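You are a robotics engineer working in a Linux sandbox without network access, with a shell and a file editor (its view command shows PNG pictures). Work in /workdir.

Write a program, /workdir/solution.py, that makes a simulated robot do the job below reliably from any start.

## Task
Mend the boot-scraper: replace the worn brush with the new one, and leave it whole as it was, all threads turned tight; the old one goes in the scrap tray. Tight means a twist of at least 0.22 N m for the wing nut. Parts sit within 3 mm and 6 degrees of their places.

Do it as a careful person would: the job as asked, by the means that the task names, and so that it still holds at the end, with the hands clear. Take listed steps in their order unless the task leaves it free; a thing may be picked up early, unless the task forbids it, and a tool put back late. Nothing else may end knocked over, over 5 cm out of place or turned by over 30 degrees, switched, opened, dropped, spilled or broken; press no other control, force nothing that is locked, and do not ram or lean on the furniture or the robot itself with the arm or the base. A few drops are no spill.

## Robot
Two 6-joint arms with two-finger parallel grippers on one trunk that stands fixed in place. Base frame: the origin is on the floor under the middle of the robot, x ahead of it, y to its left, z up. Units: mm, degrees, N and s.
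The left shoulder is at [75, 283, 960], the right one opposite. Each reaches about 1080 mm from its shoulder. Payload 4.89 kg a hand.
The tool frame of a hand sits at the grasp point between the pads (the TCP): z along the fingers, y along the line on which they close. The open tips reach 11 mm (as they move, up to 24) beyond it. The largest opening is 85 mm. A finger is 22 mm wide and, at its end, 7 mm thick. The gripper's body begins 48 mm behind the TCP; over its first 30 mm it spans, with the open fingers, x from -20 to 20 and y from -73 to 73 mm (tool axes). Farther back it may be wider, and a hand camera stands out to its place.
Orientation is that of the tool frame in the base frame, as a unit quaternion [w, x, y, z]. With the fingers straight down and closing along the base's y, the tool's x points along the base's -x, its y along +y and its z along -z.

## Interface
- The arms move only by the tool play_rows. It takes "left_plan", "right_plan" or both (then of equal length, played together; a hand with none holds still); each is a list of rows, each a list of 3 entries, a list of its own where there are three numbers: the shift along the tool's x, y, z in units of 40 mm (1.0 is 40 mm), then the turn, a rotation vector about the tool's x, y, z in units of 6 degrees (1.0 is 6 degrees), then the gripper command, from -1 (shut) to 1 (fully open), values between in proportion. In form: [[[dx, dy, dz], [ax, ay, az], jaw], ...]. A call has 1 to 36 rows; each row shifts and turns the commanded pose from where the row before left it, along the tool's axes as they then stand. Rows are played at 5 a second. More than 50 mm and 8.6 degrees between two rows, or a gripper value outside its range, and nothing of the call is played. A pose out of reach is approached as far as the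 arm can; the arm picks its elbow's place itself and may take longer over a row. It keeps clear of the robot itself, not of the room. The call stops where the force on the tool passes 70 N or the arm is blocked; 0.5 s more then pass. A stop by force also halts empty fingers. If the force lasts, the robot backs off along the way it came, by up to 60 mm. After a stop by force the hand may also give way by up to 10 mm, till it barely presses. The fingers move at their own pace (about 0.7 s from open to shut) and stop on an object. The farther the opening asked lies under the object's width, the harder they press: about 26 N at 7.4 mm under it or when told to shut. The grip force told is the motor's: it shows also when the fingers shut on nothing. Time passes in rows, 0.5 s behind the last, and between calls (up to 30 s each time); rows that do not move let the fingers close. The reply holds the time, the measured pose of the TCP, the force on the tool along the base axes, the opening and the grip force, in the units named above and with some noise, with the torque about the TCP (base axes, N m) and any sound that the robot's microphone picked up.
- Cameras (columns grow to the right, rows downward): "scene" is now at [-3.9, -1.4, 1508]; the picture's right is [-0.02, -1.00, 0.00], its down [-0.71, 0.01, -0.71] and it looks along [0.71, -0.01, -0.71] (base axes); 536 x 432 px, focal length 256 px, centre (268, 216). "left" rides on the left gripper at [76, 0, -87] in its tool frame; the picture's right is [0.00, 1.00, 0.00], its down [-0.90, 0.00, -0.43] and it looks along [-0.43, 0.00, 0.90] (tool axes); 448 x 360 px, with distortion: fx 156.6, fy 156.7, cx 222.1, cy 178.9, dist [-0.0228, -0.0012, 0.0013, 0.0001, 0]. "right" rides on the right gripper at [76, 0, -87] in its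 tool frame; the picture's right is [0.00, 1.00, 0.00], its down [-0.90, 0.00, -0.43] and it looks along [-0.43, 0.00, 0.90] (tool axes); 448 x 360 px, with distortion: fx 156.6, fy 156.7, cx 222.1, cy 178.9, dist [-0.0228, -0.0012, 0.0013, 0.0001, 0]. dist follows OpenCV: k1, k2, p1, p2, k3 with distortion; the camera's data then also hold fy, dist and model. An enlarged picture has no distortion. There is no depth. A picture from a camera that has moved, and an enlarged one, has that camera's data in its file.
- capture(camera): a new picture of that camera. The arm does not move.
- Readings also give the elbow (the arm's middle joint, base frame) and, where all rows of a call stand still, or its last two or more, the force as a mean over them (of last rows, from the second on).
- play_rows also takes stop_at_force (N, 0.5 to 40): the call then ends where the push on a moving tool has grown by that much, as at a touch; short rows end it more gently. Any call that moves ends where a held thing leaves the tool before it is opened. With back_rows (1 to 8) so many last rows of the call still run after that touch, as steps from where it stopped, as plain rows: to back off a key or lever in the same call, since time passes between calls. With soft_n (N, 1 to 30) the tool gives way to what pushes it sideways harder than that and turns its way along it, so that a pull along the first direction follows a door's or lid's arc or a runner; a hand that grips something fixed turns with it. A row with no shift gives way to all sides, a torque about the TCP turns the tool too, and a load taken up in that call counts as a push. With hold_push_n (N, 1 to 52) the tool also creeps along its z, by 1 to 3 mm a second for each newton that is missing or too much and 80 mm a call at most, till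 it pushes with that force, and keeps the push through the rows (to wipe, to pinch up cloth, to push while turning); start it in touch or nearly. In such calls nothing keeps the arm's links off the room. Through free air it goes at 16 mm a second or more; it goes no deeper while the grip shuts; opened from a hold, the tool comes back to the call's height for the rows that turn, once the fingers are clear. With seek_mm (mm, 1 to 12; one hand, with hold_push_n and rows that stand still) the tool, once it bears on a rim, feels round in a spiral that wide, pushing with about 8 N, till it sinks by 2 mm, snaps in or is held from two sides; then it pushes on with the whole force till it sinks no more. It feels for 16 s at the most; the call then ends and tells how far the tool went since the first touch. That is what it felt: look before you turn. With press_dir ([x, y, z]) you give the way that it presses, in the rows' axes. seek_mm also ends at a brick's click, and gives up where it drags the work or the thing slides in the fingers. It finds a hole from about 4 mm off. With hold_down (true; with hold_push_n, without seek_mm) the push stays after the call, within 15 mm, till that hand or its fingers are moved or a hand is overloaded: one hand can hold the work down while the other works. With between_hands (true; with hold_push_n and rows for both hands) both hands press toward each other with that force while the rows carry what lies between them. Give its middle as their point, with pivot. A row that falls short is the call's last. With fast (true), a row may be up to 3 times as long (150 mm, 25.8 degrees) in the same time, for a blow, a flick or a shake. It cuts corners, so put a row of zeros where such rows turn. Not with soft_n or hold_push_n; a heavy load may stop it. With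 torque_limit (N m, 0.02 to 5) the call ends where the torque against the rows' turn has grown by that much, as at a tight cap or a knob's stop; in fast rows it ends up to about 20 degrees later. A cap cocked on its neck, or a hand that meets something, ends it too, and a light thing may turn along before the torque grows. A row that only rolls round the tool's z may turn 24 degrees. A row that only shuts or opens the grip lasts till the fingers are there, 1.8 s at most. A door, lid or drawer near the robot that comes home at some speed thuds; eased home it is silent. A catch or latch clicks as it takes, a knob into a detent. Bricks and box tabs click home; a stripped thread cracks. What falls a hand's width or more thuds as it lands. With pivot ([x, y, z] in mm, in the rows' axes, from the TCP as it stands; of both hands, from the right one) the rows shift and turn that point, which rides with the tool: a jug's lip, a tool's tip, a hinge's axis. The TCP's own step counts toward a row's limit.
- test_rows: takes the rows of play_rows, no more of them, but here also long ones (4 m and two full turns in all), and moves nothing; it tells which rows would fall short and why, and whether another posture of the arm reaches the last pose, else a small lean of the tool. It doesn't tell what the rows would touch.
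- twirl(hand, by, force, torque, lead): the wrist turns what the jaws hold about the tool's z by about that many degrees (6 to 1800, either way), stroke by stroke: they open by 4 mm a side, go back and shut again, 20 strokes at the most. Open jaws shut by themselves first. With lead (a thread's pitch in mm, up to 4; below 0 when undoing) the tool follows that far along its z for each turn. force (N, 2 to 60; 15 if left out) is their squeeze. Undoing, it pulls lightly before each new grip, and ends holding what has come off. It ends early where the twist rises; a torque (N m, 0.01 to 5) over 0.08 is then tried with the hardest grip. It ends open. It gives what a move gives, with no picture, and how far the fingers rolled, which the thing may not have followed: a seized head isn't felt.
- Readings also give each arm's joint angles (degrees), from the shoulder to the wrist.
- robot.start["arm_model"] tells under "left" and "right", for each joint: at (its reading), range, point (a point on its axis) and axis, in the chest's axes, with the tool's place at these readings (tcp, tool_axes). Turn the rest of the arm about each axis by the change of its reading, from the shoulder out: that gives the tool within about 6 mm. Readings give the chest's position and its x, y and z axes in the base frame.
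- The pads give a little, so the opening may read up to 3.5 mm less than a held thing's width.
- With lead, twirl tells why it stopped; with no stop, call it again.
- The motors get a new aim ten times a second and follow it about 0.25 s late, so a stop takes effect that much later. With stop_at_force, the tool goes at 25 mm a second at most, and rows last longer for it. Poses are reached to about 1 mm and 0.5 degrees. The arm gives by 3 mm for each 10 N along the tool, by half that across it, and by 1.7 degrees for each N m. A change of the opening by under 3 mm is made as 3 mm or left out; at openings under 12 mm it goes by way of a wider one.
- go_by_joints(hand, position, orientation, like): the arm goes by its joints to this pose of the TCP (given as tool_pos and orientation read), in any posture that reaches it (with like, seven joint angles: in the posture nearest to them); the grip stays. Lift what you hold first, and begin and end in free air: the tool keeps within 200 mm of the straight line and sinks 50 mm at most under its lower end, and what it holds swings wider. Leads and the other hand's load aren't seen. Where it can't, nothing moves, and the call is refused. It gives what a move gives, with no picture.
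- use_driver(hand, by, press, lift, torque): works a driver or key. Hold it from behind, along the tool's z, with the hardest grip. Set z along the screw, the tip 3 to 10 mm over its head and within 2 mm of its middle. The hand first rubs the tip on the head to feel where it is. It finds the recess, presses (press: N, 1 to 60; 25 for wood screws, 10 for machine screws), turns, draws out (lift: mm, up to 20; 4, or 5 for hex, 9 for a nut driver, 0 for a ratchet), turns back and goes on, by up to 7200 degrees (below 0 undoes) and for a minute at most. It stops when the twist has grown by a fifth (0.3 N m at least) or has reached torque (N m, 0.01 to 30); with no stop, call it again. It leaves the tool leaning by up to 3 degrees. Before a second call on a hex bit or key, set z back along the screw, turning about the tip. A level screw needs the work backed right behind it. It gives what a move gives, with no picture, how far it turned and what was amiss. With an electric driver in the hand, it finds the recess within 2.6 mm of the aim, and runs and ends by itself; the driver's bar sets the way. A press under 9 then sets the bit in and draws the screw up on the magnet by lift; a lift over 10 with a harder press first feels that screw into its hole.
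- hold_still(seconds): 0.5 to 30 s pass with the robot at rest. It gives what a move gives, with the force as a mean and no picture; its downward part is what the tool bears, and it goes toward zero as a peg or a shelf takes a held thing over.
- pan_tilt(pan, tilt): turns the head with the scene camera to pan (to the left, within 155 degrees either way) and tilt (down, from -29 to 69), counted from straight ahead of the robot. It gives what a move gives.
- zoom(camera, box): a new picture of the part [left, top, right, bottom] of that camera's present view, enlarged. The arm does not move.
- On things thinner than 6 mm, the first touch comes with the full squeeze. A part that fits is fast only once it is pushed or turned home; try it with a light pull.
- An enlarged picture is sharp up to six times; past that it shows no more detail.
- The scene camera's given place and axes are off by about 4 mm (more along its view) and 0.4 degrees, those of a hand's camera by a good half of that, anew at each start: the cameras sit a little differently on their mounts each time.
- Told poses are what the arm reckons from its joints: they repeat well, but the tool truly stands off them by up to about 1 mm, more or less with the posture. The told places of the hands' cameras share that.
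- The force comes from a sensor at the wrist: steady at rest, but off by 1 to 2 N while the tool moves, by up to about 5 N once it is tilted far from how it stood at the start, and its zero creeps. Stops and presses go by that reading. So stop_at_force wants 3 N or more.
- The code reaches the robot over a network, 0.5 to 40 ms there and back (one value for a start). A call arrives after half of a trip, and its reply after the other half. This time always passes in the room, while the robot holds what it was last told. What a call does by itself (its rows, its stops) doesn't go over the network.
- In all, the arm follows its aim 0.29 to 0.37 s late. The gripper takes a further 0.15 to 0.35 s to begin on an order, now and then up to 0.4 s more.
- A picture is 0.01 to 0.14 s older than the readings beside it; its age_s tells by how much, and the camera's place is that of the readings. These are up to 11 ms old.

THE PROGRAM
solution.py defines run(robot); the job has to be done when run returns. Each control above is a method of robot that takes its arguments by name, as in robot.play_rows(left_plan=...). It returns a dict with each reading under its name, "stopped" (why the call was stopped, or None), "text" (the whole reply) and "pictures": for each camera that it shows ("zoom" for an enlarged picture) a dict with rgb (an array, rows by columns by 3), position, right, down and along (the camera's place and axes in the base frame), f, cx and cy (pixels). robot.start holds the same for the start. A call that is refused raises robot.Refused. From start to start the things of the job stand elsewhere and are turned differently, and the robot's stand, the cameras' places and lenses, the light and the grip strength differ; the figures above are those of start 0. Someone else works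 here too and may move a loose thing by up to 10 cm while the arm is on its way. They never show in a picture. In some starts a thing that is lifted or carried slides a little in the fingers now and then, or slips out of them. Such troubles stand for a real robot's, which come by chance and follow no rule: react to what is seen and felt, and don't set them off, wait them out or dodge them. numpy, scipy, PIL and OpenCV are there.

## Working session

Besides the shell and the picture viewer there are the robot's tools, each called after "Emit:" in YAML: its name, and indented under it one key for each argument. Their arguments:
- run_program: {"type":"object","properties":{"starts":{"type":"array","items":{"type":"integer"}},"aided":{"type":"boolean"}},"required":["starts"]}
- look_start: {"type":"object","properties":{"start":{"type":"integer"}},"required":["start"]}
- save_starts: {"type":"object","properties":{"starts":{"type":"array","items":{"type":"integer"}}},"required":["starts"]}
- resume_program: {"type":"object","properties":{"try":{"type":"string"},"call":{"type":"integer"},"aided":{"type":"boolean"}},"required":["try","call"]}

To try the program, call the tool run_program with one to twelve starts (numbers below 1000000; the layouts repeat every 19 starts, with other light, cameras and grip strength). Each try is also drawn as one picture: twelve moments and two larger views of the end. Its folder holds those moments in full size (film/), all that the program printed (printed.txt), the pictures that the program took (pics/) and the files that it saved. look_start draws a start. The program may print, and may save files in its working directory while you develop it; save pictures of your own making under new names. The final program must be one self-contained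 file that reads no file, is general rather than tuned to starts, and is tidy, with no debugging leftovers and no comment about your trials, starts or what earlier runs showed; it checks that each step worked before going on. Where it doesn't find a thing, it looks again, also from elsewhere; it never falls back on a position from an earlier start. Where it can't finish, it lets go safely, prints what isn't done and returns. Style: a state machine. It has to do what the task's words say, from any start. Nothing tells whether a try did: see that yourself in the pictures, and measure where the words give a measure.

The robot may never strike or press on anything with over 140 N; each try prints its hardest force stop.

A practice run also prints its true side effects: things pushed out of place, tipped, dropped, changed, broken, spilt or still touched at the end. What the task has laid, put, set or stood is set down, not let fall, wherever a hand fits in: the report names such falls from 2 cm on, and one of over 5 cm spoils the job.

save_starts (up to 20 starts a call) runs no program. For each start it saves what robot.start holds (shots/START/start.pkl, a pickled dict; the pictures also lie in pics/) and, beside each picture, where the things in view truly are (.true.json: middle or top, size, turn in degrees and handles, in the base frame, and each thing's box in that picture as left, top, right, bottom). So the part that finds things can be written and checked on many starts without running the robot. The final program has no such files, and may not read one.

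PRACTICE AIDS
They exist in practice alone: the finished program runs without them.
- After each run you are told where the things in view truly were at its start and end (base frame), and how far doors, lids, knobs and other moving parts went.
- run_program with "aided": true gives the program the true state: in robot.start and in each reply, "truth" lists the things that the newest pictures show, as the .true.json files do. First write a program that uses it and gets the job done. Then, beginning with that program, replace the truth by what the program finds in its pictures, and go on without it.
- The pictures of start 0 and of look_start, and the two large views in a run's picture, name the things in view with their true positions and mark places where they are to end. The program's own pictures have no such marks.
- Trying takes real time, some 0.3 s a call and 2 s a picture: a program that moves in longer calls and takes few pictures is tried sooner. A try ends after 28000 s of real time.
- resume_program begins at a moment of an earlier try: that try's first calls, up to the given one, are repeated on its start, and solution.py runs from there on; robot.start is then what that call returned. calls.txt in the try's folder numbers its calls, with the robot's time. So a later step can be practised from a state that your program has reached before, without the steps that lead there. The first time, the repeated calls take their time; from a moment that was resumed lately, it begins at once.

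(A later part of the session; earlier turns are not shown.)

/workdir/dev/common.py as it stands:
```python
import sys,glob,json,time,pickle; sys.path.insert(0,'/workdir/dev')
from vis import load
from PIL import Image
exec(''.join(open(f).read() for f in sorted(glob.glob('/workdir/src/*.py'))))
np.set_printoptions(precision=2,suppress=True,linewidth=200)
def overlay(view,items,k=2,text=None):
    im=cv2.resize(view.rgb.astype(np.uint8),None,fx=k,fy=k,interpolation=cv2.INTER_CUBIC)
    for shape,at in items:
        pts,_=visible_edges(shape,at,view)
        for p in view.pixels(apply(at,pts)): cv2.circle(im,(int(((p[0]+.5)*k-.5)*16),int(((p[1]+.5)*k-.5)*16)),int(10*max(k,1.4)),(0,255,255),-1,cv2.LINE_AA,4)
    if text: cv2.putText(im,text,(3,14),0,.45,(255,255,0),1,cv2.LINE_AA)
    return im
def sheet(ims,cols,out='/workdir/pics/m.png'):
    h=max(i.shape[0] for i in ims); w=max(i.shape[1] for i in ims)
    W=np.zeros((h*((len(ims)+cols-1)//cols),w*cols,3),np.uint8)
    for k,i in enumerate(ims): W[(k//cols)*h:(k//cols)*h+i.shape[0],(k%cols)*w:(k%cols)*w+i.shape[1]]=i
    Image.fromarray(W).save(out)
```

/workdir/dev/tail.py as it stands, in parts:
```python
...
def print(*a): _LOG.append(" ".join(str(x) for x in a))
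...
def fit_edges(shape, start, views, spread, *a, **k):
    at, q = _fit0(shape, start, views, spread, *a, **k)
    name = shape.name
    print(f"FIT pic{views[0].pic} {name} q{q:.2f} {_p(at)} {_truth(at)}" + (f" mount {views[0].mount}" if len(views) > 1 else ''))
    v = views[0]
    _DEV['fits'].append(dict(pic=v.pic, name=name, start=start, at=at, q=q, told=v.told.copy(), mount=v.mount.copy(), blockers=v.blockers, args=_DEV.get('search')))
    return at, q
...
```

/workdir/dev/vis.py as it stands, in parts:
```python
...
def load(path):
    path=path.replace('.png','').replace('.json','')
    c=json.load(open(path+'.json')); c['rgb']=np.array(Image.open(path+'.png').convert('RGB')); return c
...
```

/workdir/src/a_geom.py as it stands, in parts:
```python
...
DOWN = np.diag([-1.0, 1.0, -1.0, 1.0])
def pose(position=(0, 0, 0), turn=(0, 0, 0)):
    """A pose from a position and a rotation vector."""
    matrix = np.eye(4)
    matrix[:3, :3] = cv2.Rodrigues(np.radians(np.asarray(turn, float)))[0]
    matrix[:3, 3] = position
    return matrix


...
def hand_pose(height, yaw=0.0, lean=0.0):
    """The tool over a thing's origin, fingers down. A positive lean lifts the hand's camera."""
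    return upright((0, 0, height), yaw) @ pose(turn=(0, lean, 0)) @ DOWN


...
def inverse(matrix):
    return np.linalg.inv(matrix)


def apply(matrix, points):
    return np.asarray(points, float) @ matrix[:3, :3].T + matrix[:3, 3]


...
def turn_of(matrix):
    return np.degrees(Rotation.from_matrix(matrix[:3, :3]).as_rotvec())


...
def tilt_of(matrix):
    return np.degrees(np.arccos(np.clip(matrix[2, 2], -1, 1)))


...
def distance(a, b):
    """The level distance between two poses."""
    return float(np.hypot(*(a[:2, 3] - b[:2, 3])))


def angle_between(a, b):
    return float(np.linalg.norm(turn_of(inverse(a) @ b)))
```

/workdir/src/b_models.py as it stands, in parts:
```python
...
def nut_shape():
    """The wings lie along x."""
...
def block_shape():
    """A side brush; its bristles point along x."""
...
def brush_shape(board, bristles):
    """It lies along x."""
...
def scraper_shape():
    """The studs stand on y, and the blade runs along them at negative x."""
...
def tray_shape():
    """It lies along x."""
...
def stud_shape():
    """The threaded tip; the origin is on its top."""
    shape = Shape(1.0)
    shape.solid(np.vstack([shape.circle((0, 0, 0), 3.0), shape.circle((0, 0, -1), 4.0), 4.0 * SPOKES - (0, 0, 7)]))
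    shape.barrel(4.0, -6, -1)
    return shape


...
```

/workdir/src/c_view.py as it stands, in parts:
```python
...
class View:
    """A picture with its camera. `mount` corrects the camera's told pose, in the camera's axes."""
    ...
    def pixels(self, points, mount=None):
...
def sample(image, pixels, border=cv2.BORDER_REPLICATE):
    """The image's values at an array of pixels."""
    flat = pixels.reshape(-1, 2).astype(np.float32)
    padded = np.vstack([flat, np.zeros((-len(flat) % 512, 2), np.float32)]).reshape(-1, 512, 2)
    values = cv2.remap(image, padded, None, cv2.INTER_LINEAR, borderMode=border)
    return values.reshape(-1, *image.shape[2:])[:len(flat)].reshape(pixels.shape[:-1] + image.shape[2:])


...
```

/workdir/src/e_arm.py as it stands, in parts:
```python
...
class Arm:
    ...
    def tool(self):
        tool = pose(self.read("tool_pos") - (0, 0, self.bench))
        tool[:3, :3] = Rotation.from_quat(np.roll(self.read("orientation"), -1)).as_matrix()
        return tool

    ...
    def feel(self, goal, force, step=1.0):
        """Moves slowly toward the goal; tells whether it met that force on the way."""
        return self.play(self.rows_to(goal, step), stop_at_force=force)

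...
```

```bash
cd /workdir && grep PROBE runs/015_start0/log.txt | sed 's/PROBE //'
```

```text
A  0.21 -0.10  0.24 -0.25  0.21 -0.03 | -0.09 -0.11 -0.26  0.32 -0.35 -0.02 | -0.08 -0.30  0.34 -0.17  0.13 -0.03 | -0.48 -0.61 -0.05 -0.17  0.13 -0.03
A  0.96  1.25 -0.27  0.05 -0.27  0.26 | -0.05  0.05  0.30 -0.03  0.31 -0.23 | -0.14 -0.84 -0.31  0.05 -0.27  0.26 | -0.64  0.26 -0.40  0.05 -0.10 -0.23
A  0.34  0.19  1.08  0.17  0.17  0.09 |  0.41  0.39 -0.92 -0.31  0.16  0.10 | -0.27 -0.92  0.08  0.17  0.17 -0.39 | -0.38  0.58  0.49  0.26 -0.40  0.09
A  0.16  0.30 -0.20 -0.05  0.03 -0.13 |  0.15  0.20 -0.00 -0.13  0.11  0.28 | -0.21 -1.09  0.69 -0.04  0.19 -0.13 |  0.27  0.60 -0.90  0.04  0.11 -0.05
A -0.14  0.60  1.56 -0.05 -0.29 -0.14 | -0.52 -0.46 -0.95 -0.04  0.03  0.42 |  0.69 -0.53 -0.26 -0.04  0.03 -0.23 | -0.45  0.72  0.36 -0.12  0.12 -0.23
B  0.32 -0.57 -0.33  0.25 -0.23  0.17 |  0.07  0.54 -0.15 -0.15 -0.14  0.25 | -0.08 -0.65 -0.23 -0.14  0.35  0.25 |  0.17  0.64  0.55  0.34 -0.15 -0.23
B  0.25 -0.47  0.34 -0.34  0.29  0.07 | -0.94 -0.31 -0.67  0.22 -0.29  0.15 |  1.08  0.30 -0.05  0.22 -0.28 -0.50 | -0.32  0.54  0.65 -0.34  0.29  0.15
B -0.67  0.56 -0.64  0.14 -0.02 -0.06 |  0.20 -0.57  0.06  0.30 -0.03 -0.06 |  0.21 -0.17 -0.14 -0.26  0.06 -0.06 |  0.23  0.53 -0.04 -0.26  0.06 -0.06
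B -0.28 -0.70  0.81  0.16  0.21  0.29 |  0.64  0.46 -0.51  0.15 -0.28  0.13 | -0.39 -0.61 -0.49  0.15 -0.28 -0.35 | -0.55  0.31  0.30 -0.41  0.30  0.13
B  0.04 -0.11 -0.13  0.01 -0.02  0.17 |  0.24  0.30  0.17  0.01 -0.03 -0.32 |  0.24  0.20  0.07  0.01 -0.02  0.17 |  0.34  0.10  0.17  0.01 -0.02  0.17
C -0.17 -0.22 -0.77  0.29  0.06 -0.15 |  0.02 -0.31  0.33 -0.28  0.14  0.01 | -0.08 -0.31  0.53 -0.03 -0.43  0.01 | -0.19  0.18 -0.08 -0.03  0.06 -0.15
C -0.25  0.67 -0.14  0.13  0.29  0.10 |  0.66 -0.33 -0.13  0.13  0.13  0.10 | -0.25 -0.34 -0.52  0.21 -0.27 -0.05 | -0.14 -0.12  0.47 -0.36  0.13 -0.05
C  0.00  0.44 -0.03  0.06  0.06 -0.08 |  0.16 -0.57  0.15  0.06  0.05  0.24 | -0.09  0.55 -0.53  0.05 -0.27 -0.25 | -0.23 -0.16  0.46 -0.02  0.14  0.08
C -0.04  0.23  0.44  0.10  0.03  0.11 | -0.33  0.33 -0.46 -0.30  0.11  0.11 |  0.18 -0.47  0.44  0.10  0.03 -0.05 | -0.01 -0.26 -0.96  0.19 -0.05 -0.05
C  0.90  0.21  0.65 -0.14 -0.40 -0.20 | -0.70  0.09 -0.55 -0.14  0.09  0.21 |  0.30  0.29  0.85  0.18  0.25 -0.03 | -0.49 -0.51 -0.36 -0.06 -0.16 -0.12
```

```bash
cd /workdir && sed -n '283,330p' runs/012_start0/printed.txt | cut -c1-190 | sed 's/stop_at_force/saf/'; ls runs/012_start0/pics | sed -n '100,125p' | tr '\n' ' '; cat dev/vis.py | head -20
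```

```text
STATE pick_up call 248 t398.8 new brush>seat cpu 9
  #249 t400.0 r n1  p[480.7, -320.4, 1080.1] y0.2 l0.1 F[0.1, 0.8, -0.7] T[-0.11, 0.01, -0.01] w85.1 ["right joints allow a turn about the tool's z of: [180.0, -170.0]"]
  #250 t402.7 r n6  p[700.2, -284.9, 991.7] y0.2 l0.1 F[0.2, 1.0, -0.6] T[-0.14, 0.02, -0.01] w85.1 ["right joints allow a turn about the tool's z of: [170.0, -170.0]"]
COL pic251 straw q0.78 [ 709.12 -286.38    0.  ] yaw 104.0 tilt 0.0 | T new brush [709.0, -288.0] z0.0 y103.0 t0
  #252 t405.8 r n10  p[709.5, -286.1, 894.7] y-76.2 l0.2 F[0.4, 1.9, -0.3] T[-0.28, 0.06, 0.02] w85.1 ["right joints allow a turn about the tool's z of: [90.0, -250.0]"]
FIT pic253 straw q0.69 [ 708.85 -287.31   -0.  ] yaw 102.5 tilt 0.0 | T new brush [709.0, -288.0] z0.0 y103.0 t0
  #254 t407.6 r n1  p[709.2, -287.7, 893.4] y-77.2 l0.3 F[-0.7, 1.0, -0.5] T[-0.11, -0.09, -0.01] w85.1 ["right joints allow a turn about the tool's z of: [90.0, -250.0]"]
  #255 t408.8 r n1  p[709.2, -287.7, 893.4] y-77.2 l0.3 F[-0.4, 0.9, -0.1] T[-0.11, -0.06, 0.0] w66.4 ["right joints allow a turn about the tool's z of: [90.0, -250.0]"]
  #256 t410.2 r n4  p[708.3, -286.9, 812.3] y-77.8 l0.2 F[-0.8, 0.0, -0.5] T[0.01, -0.12, 0.02] w66.4 ["right joints allow a turn about the tool's z of: [90.0, -250.0]"]
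  #257 t412.8 r n10 {'saf': 10} p[708.3, -287.8, 764.9] y-77.3 l0.4 F[-0.1, 0.1, -0.8] T[-0.02, -0.02, 0.0] w66.4 ["right joints allow a turn about the tool's z of: [90.0, -250.0]"
  #258 t414.7 r n1  p[708.1, -287.8, 764.9] y-77.3 l0.3 F[-0.8, 0.2, 0.1] T[0.08, 0.04, 0.09] w54.1 ["right joints allow a turn about the tool's z of: [90.0, -250.0]"]
  #259 t416.3 r n5  p[708.4, -288.0, 880.1] y-77.3 l0.4 F[0.1, 1.3, -2.4] T[-0.19, 0.02, -0.01] w54.1 ["right joints allow a turn about the tool's z of: [90.0, -250.0]"]
STATE choose call 259 t416.3 new brush>seat cpu 10
STATE put_on call 259 t416.3 new brush>seat cpu 10
  #260 t419.6 r n9  p[725.8, -36.4, 880.6] y-90.0 l0.4 F[-0.5, 0.7, -2.6] T[-0.11, -0.08, -0.01] w54.1 ["right joints allow a turn about the tool's z of: [60.0, -280.0]"]
FIT pic261 stud q0.66 [785.87  -4.95 106.5 ] yaw -0.1 tilt 0.0 
  #262 t421.9 r n8  p[728.3, 173.2, 880.1] y-90.0 l0.4 F[0.3, 0.8, -2.8] T[-0.1, 0.03, 0.0] w54.1 ["right joints allow a turn about the tool's z of: [50.0, -290.0]"]
FIT pic263 stud q0.64 [785.42 205.28 106.5 ] yaw -0.1 tilt 0.0 
  #264 t424.2 r n4  p[784.7, 101.1, 880.9] y-90.0 l0.1 F[-0.2, 1.1, -1.4] T[-0.15, -0.02, 0.02] w54.1 ["right joints allow a turn about the tool's z of: [50.0, -290.0]"]
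FIT pic265 straw q0.85 [784.96 100.26 115.78] yaw 89.8 tilt 2.3 | T new brush [785.0, 101.0] z111.0 y90.0 t0
  #266 t425.0 r n1  p[785.6, 99.7, 876.0] y-90.0 l2.5 F[0.0, 0.8, -2.1] T[-0.11, 0.03, -0.01] w54.1 ["right joints allow a turn about the tool's z of: [50.0, -290.0]"]
  #267 t425.9 r n1  p[785.6, 99.8, 875.6] y-89.5 l1.9 F[-1.0, 0.1, -2.2] T[-0.01, -0.01, -0.09] w54.1 ["right joints allow a turn about the tool's z of: [60.0, -290.0]"]
  #268 t426.7 r n1  p[785.6, 99.8, 875.6] y-89.7 l1.9 F[-1.3, 0.1, -2.0] T[-0.02, -0.04, -0.11] w54.1 ["right joints allow a turn about the tool's z of: [50.0, -290.0]"]
  #269 t427.5 r n1  p[785.7, 100.0, 876.0] y-89.7 l2.3 F[-1.2, -2.3, -1.8] T[-0.1, -0.16, -0.02] w54.1 ["right joints allow a turn about the tool's z of: [60.0, -290.0]"]
STATE slide_down call 269 t427.5 new brush>seat cpu 10
  #270 t429.8 r n14 {'saf': 4} p[785.4, 100.1, 869.5] y-89.7 l2.3 F[-1.1, -0.2, -2.6] T[-0.08, -0.14, 0.0] w54.1 ["right joints allow a turn about the tool's z of: [60.0, -290.0]",
slide_down: the new brush missed a stud
STATE recover call 270 t429.8 new brush>seat cpu 10
  #271 t431.1 r n3 {'saf': 15} p[785.3, 100.2, 879.2] y-89.8 l2.2 F[-0.8, -3.5, -3.6] T[0.03, -0.04, -0.07] w54.1 ["right joints allow a turn about the tool's z of: [60.0, -290.0]"
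STATE choose call 271 t431.1 new brush>seat cpu 10
STATE put_on call 271 t431.1 new brush>seat cpu 10
  #272 t432.7 r n5  p[727.7, -32.5, 881.0] y-89.6 l2.7 F[-0.1, 1.3, -1.6] T[-0.17, -0.01, -0.01] w54.1 ["right joints allow a turn about the tool's z of: [60.0, -280.0]"]
FIT pic273 stud q0.74 [785.76  -5.21 106.5 ] yaw 0.1 tilt 0.0 
  #274 t435.6 r n7  p[726.2, 176.1, 879.1] y-89.7 l2.1 F[-0.9, 0.3, -2.3] T[-0.03, -0.12, -0.02] w54.1 ["right joints allow a turn about the tool's z of: [50.0, -290.0]"]
FIT pic275 stud q0.68 [785.57 204.87 106.5 ] yaw 0.1 tilt 0.0 
  #276 t437.9 r n4  p[784.3, 101.1, 881.7] y-89.7 l2.1 F[0.6, 0.3, -3.0] T[-0.01, 0.08, 0.01] w54.1 ["right joints allow a turn about the tool's z of: [50.0, -290.0]"]
FIT pic277 straw q0.82 [784.54 101.85 114.76] yaw 90.1 tilt 0.8 | T new brush [785.0, 101.0] z109.0 y90.0 t2
  #278 t438.8 r n1  p[785.3, 99.2, 877.7] y-89.7 l1.2 F[0.0, 0.9, -3.1] T[-0.12, 0.01, 0.01] w54.1 ["right joints allow a turn about the tool's z of: [50.0, -290.0]"]
STATE slide_down call 278 t438.8 new brush>seat cpu 10
  #279 t442.2 r n14 {'saf': 4} p[785.2, 99.1, 866.0] y-89.6 l0.7 F[0.7, 1.5, 0.0] T[-0.34, 0.06, 0.04] w54.1 ["right joints allow a turn about the tool's z of: [50.0, -290.0]"]
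FIT pic280 straw q0.88 [785.5   99.37  99.2 ] yaw 90.2 tilt 0.8 | T new brush [785.0, 99.0] z96.0 y90.0 t0
  #281 t444.2 r n21 {'saf': 10} p[785.5, 100.0, 845.1] y-89.8 l1.5 F[-0.3, 1.1, -10.1] T[-0.12, -0.01, 0.02] w54.1 ["right joints allow a turn about the tool's z of: [50.0, -290.0]
slide_down: the new brush did not come down on its seat
STATE recover call 281 t444.2 new brush>seat cpu 10
  #282 t446.4 r n8 {'saf': 15} p[786.2, 100.4, 885.4] y-89.8 l1.4 F[0.0, 0.5, -2.8] T[-0.07, 0.0, -0.03] w54.1 ["right joints allow a turn about the tool's z of: [50.0, -290.0]"]
STATE choose call 282 t446.4 new brush>seat cpu 10
STATE put_on call 282 t446.4 new brush>seat cpu 10
  #283 t448.0 r n5  p[726.3, -34.9, 881.8] y-89.8 l1.4 F[0.1, 1.6, -2.8] T[-0.22, 0.03, -0.01] w54.1 ["right joints allow a turn about the tool's z of: [60.0, -280.0]"]
322_zoom.png 326_zoom.json 326_zoom.png 329_zoom.json 329_zoom.png 331_zoom.json 331_zoom.png 338_zoom.json 338_zoom.png 343_zoom.json 343_zoom.png 345_zoom.json 345_zoom.png 347_zoom.json 347_zoom.png 355_zoom.json 355_zoom.png 359_zoom.json 359_zoom.png 361_right.json 361_right.png 363_zoom.json 363_zoom.png 365_scene.json 365_scene.png 366_zoom.json import json, numpy as np, cv2
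from PIL import Image
def load(path):
    path=path.replace('.png','').replace('.json','')
    c=json.load(open(path+'.json')); c['rgb']=np.array(Image.open(path+'.png').convert('RGB')); return c
def proj(c,P):
    P=np.asarray(P,float); d=P-np.array(c['position'])
    z=d@np.array(c['along']); x=d@np.array(c['right'])/z; y=d@np.array(c['down'])/z
    if c.get('dist') is not None:
        k1,k2,p1,p2,k3=c['dist']; r2=x*x+y*y; g=1+k1*r2+k2*r2**2+k3*r2**3
        x,y=x*g+2*p1*x*y+p2*(r2+2*x*x), y*g+p1*(r2+2*y*y)+2*p2*x*y
    return np.stack([c['f']*x+c['cx'],c.get('fy',c['f'])*y+c['cy']],-1)
def ray(c,uv):
    uv=np.asarray(uv,float)
    x=(uv[...,0]-c['cx'])/c['f']; y=(uv[...,1]-c['cy'])/c.get('fy',c['f'])
    if c.get('dist') is not None:
        q=cv2.undistortPoints(np.stack([x,y],-1).reshape(-1,1,2),np.eye(3),np.array(c['dist'],float)).reshape(uv.shape); x,y=q[...,0],q[...,1]
    return x[...,None]*np.array(c['right'])+y[...,None]*np.array(c['down'])+np.array(c['along'])
def hit(c,uv,z):
    d=ray(c,uv); o=np.array(c['position']); return o+d*((z-o[2])/d[...,2])[...,None]
```

```bash
cd /workdir && ls runs/012_start0/pics | grep png | tr '\n' ' ' | cut -c1-1500; python3 - <<'E'
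import pickle
d=pickle.load(open('/workdir/runs/012_start0/dev.pkl','rb'))
print([(f['pic'],f['name'],round(f['q'],2)) for f in d['fits'] if f['name'] in ('straw','worn')])
E
```

```text
000_left.png 000_right.png 000_scene.png 003_scene.png 004_zoom.png 006_left.png 009_zoom.png 011_zoom.png 014_zoom.png 016_zoom.png 026_zoom.png 027_zoom.png 101_zoom.png 103_left.png 110_zoom.png 113_zoom.png 115_zoom.png 117_zoom.png 127_zoom.png 128_zoom.png 194_zoom.png 196_right.png 198_zoom.png 208_zoom.png 212_zoom.png 220_zoom.png 222_right.png 224_zoom.png 231_zoom.png 237_zoom.png 244_zoom.png 246_left.png 249_zoom.png 256_zoom.png 259_left.png 261_zoom.png 264_zoom.png 267_zoom.png 274_zoom.png 280_zoom.png 282_zoom.png 291_right.png 294_zoom.png 302_zoom.png 304_zoom.png 306_zoom.png 315_zoom.png 317_zoom.png 319_zoom.png 322_zoom.png 326_zoom.png 329_zoom.png 331_zoom.png 338_zoom.png 343_zoom.png 345_zoom.png 347_zoom.png 355_zoom.png 359_zoom.png 361_right.png 363_zoom.png 365_scene.png 366_zoom.png 368_zoom.png 370_zoom.png 372_right.png 374_zoom.png 376_zoom.png 378_right.png 380_zoom.png 383_right.png 386_zoom.png 388_scene.png 389_zoom.png 391_zoom.png 393_zoom.png 395_right.png 397_zoom.png 399_right.png 401_zoom.png 
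[(235, 'worn', 0.81), (242, 'worn', 0.83), (253, 'straw', 0.69), (265, 'straw', 0.85), (277, 'straw', 0.82), (280, 'straw', 0.88), (288, 'straw', 0.76), (295, 'straw', 0.75), (304, 'straw', 0.9), (311, 'straw', 0.86)]
```

```bash
cd /workdir && cat >> dev/common.py <<'E'
import os
def rundir(n): return glob.glob(f'/workdir/runs/{n}*')[0]
def picmap(n):
    d=rundir(n); calls=[int(l.split()[0]) for l in open(d+'/calls.txt') if l.split() and l.split()[-1] in('zoom','capture')]
    pics=sorted((f for f in glob.glob(d+'/pics/*.png') if not os.path.basename(f).startswith('000')),key=lambda f:int(os.path.basename(f).split('_')[0]))
    return dict(zip(calls[len(calls)-len(pics):],pics))
def fits(n): return pickle.load(open(rundir(n)+'/dev.pkl','rb'))['fits']
def view_of(n,f):
    v=View(load(picmap(n)[f['pic']]),740,f['mount'].copy(),f['blockers']); v.told=f['told'].copy(); return v
SHAPES=lambda: dict(nut=nut_shape(),block=block_shape(),worn=brush_shape('worn','worn'),straw=brush_shape('wood','straw'),scraper=scraper_shape(),tray=tray_shape(),stud=stud_shape())
E
cat > dev/showfit.py <<'E'
import sys; sys.path.insert(0,'/workdir/dev')
from common import *
n=sys.argv[1]; S=SHAPES(); ims=[]; k=float(os.environ.get('K',1.5))
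for p in sys.argv[2:]:
    fs=[f for f in fits(n) if f['pic']==int(p)]
    if not fs:
        im=np.array(Image.open(picmap(n)[int(p)]).convert('RGB')); ims.append(cv2.resize(im,None,fx=k,fy=k,interpolation=cv2.INTER_CUBIC)); continue
    f=fs[-1]; ims.append(overlay(view_of(n,f),[(S[f['name']],f['at'])],k,f"{p} {f['name']} q{f['q']:.2f}"))
sheet(ims,int(os.environ.get('C',2)))
E
python3 dev/showfit.py 012 265 280 242 261
```

```text
(no output)
```

View /workdir/pics/m.png

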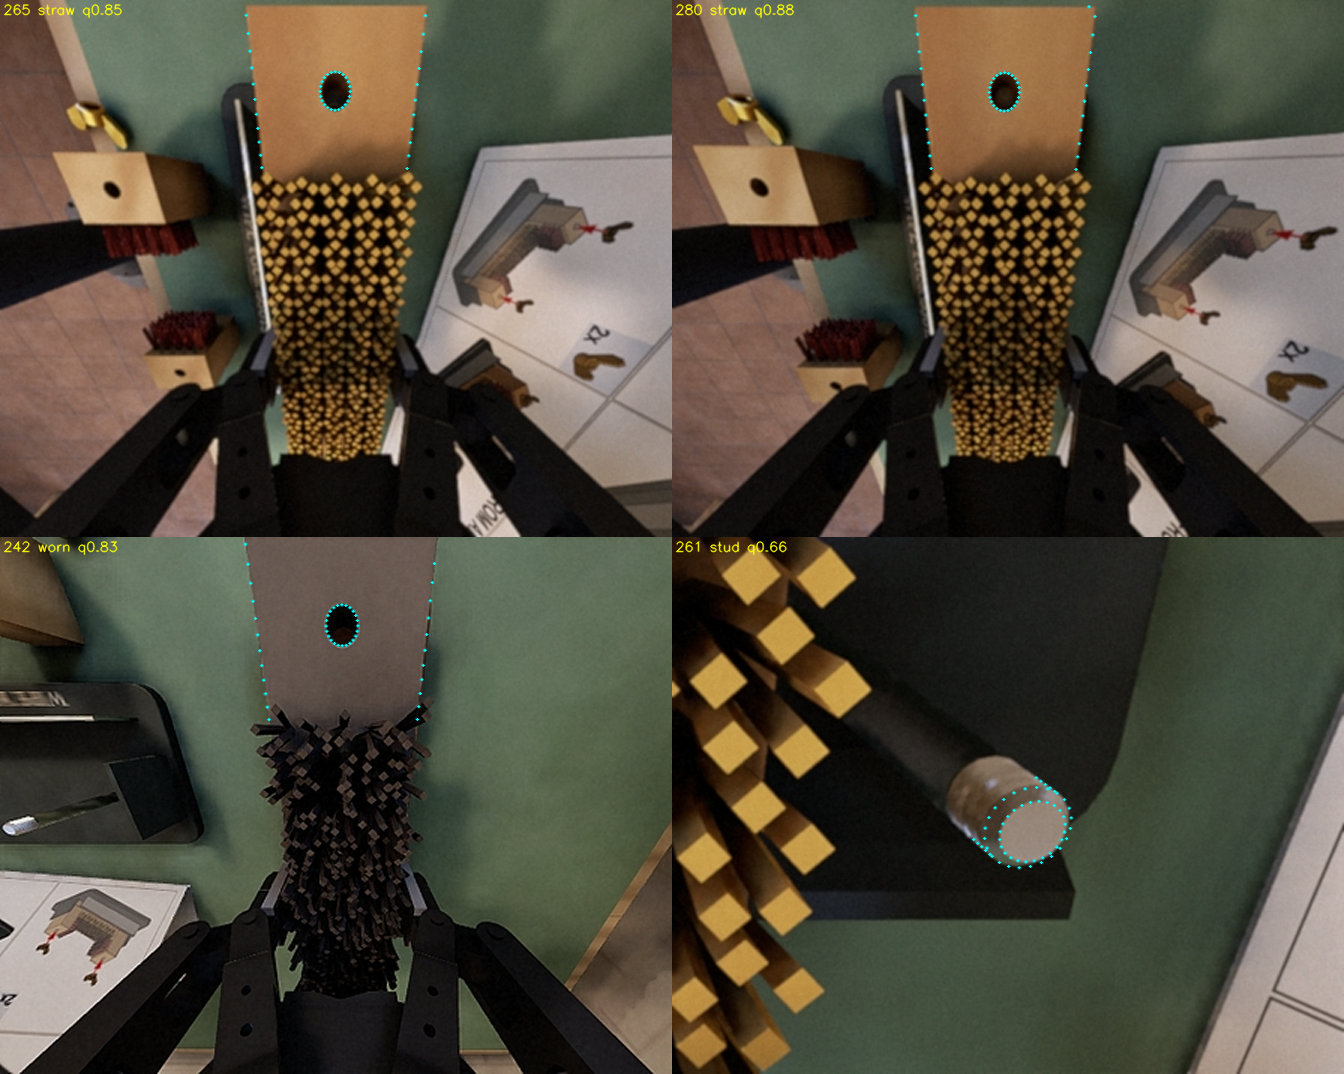

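```bash
cd /workdir && cat > dev/t6.py <<'E'
import sys; sys.path.insert(0,'/workdir/dev')
from common import *
TUFTS=np.stack(np.meshgrid(np.arange(-20.,75),np.arange(-21.,22),[41.0],indexing='ij'),-1)[:,:,0]
def texture(view,at):
    v=sample(view.smooth,view.pixels(apply(at,TUFTS))).sum(-1)
    v-=cv2.GaussianBlur(v,(0,0),4)
    return v/np.sqrt(cv2.GaussianBlur(v*v,(0,0),4)+0.1)
S=SHAPES(); F=[f for f in fits('012') if f['name']=='straw' and f['pic']>260]
def toolof(f): return f['args'][2]
f=F[0]; v=view_of('012',f); tool=toolof(f); sh=S['straw']
st=tool@inverse(hand_pose(29,0))
if distance(st,f['at'])>5 or angle_between(st,f['at'])>30: st=tool@inverse(hand_pose(29,180))
at,q=fit_edges(sh,st,[v],(3,.4,3,.5,0,.3),tool,(2.5,1.6,1,.7,.5,.4,.4)); print(q,(inverse(tool)@at)[:3,3])
ref=texture(v,at)
for f in F:
    t=time.time(); v=view_of('012',f); tool=toolof(f); at=f['at']
    for half in (12,1.5):
        hole=pose((-105,0,18))
        tr=[at@hole@pose(turn=(0,p,0))@inverse(hole) for p in np.linspace(-half,half,97 if half>2 else 31)]
        sc=[np.mean(ref*texture(v,a)) for a in tr]; at=tr[int(np.argmax(sc))]
        at,q=fit_edges(sh,at,[v],(3,.4,3,.5,0,.3),tool,(1,.7,.5,.4))
    h=inverse(tool)@at
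    print(f['pic'],'corr %.2f q %.2f'%(max(sc),q),'inhand',h[:3,3],turn_of(h@DOWN),'world z %.1f tilt %.1f lowest %.1f'%(at[2,3],tilt_of(at),apply(at,sh.corners)[:,2].min()),'%.1fs'%(time.time()-t))
E
python3 dev/t6.py; grep -E 'FIT pic(265|277|280|288|295|304|311) ' runs/012_start0/printed.txt | cut -d'|' -f2
```

```text
0.796391487121582 [-0.15  0.21 29.18]
265 corr 0.43 q 0.80 inhand [-0.74  0.27 22.56] [   5.73   -0.18 -179.7 ] world z 118.3 tilt 3.7 lowest 110.1 0.1s
277 corr 0.68 q 0.77 inhand [-0.34  0.38 25.19] [   3.56   -0.35 -179.74] world z 116.5 tilt 0.2 lowest 116.1 0.1s
280 corr 0.66 q 0.90 inhand [-0.22  0.4  24.69] [   4.23   -0.31 -179.7 ] world z 101.3 tilt 2.0 lowest 97.0 0.1s
288 corr 0.90 q 0.86 inhand [-1.38  0.15 27.44] [   9.39   -0.13 -179.62] world z 115.5 tilt 4.4 lowest 106.0 0.1s
295 corr 0.79 q 0.75 inhand [-1.11  0.22 29.89] [   7.06   -0.07 -179.6 ] world z 97.9 tilt 0.4 lowest 97.5 0.1s
304 corr 0.72 q 0.92 inhand [-0.55  0.07 25.71] [   1.72   -0.05 -179.9 ] world z 121.9 tilt 3.3 lowest 114.7 0.1s
311 corr 0.88 q 0.90 inhand [-0.31  0.27 27.6 ] [   0.08   -0.21 -179.77] world z 96.1 tilt 0.3 lowest 95.4 0.1s
 T new brush [785.0, 101.0] z111.0 y90.0 t0
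 T new brush [785.0, 101.0] z109.0 y90.0 t2
 T new brush [785.0, 99.0] z96.0 y90.0 t0
 T new brush [785.0, 102.0] z106.0 y90.0 t4
 T new brush [785.0, 101.0] z97.0 y90.0 t1
 T new brush [786.0, 100.0] z108.0 y90.0 t5
 T new brush [786.0, 100.0] z93.0 y90.0 t1
```

```bash
cd /workdir && sed -i 's/pose((-105,0,18))/pose((105,0,18))/' dev/t6.py && python3 dev/t6.py
```

```text
0.796391487121582 [-0.15  0.21 29.18]
265 corr 0.97 q 0.84 inhand [-0.16  0.25 29.1 ] [   0.08   -0.21 -179.8 ] world z 111.8 tilt 0.3 lowest 111.4 0.1s
277 corr 0.90 q 0.78 inhand [ 0.05  0.31 29.16] [   0.19   -0.29 -179.77] world z 112.6 tilt 2.0 lowest 108.2 0.1s
280 corr 0.90 q 0.81 inhand [ 0.22  0.33 29.61] [  -0.01   -0.29 -179.76] world z 96.4 tilt 0.7 lowest 94.7 0.1s
288 corr 0.71 q 0.74 inhand [-1.51  0.18 30.1 ] [   6.96   -0.13 -179.72] world z 112.9 tilt 2.8 lowest 106.7 0.1s
295 corr 0.79 q 0.73 inhand [-1.18  0.2  29.54] [   7.21   -0.06 -179.6 ] world z 98.3 tilt 0.4 lowest 97.6 0.1s
304 corr 0.91 q 0.90 inhand [-0.09  0.06 28.93] [  -1.19   -0.06 -179.91] world z 118.7 tilt 5.1 lowest 107.5 0.1s
311 corr 0.89 q 0.90 inhand [-0.05  0.27 29.53] [  -1.65   -0.2  -179.75] world z 94.2 tilt 1.4 lowest 91.1 0.1s
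```

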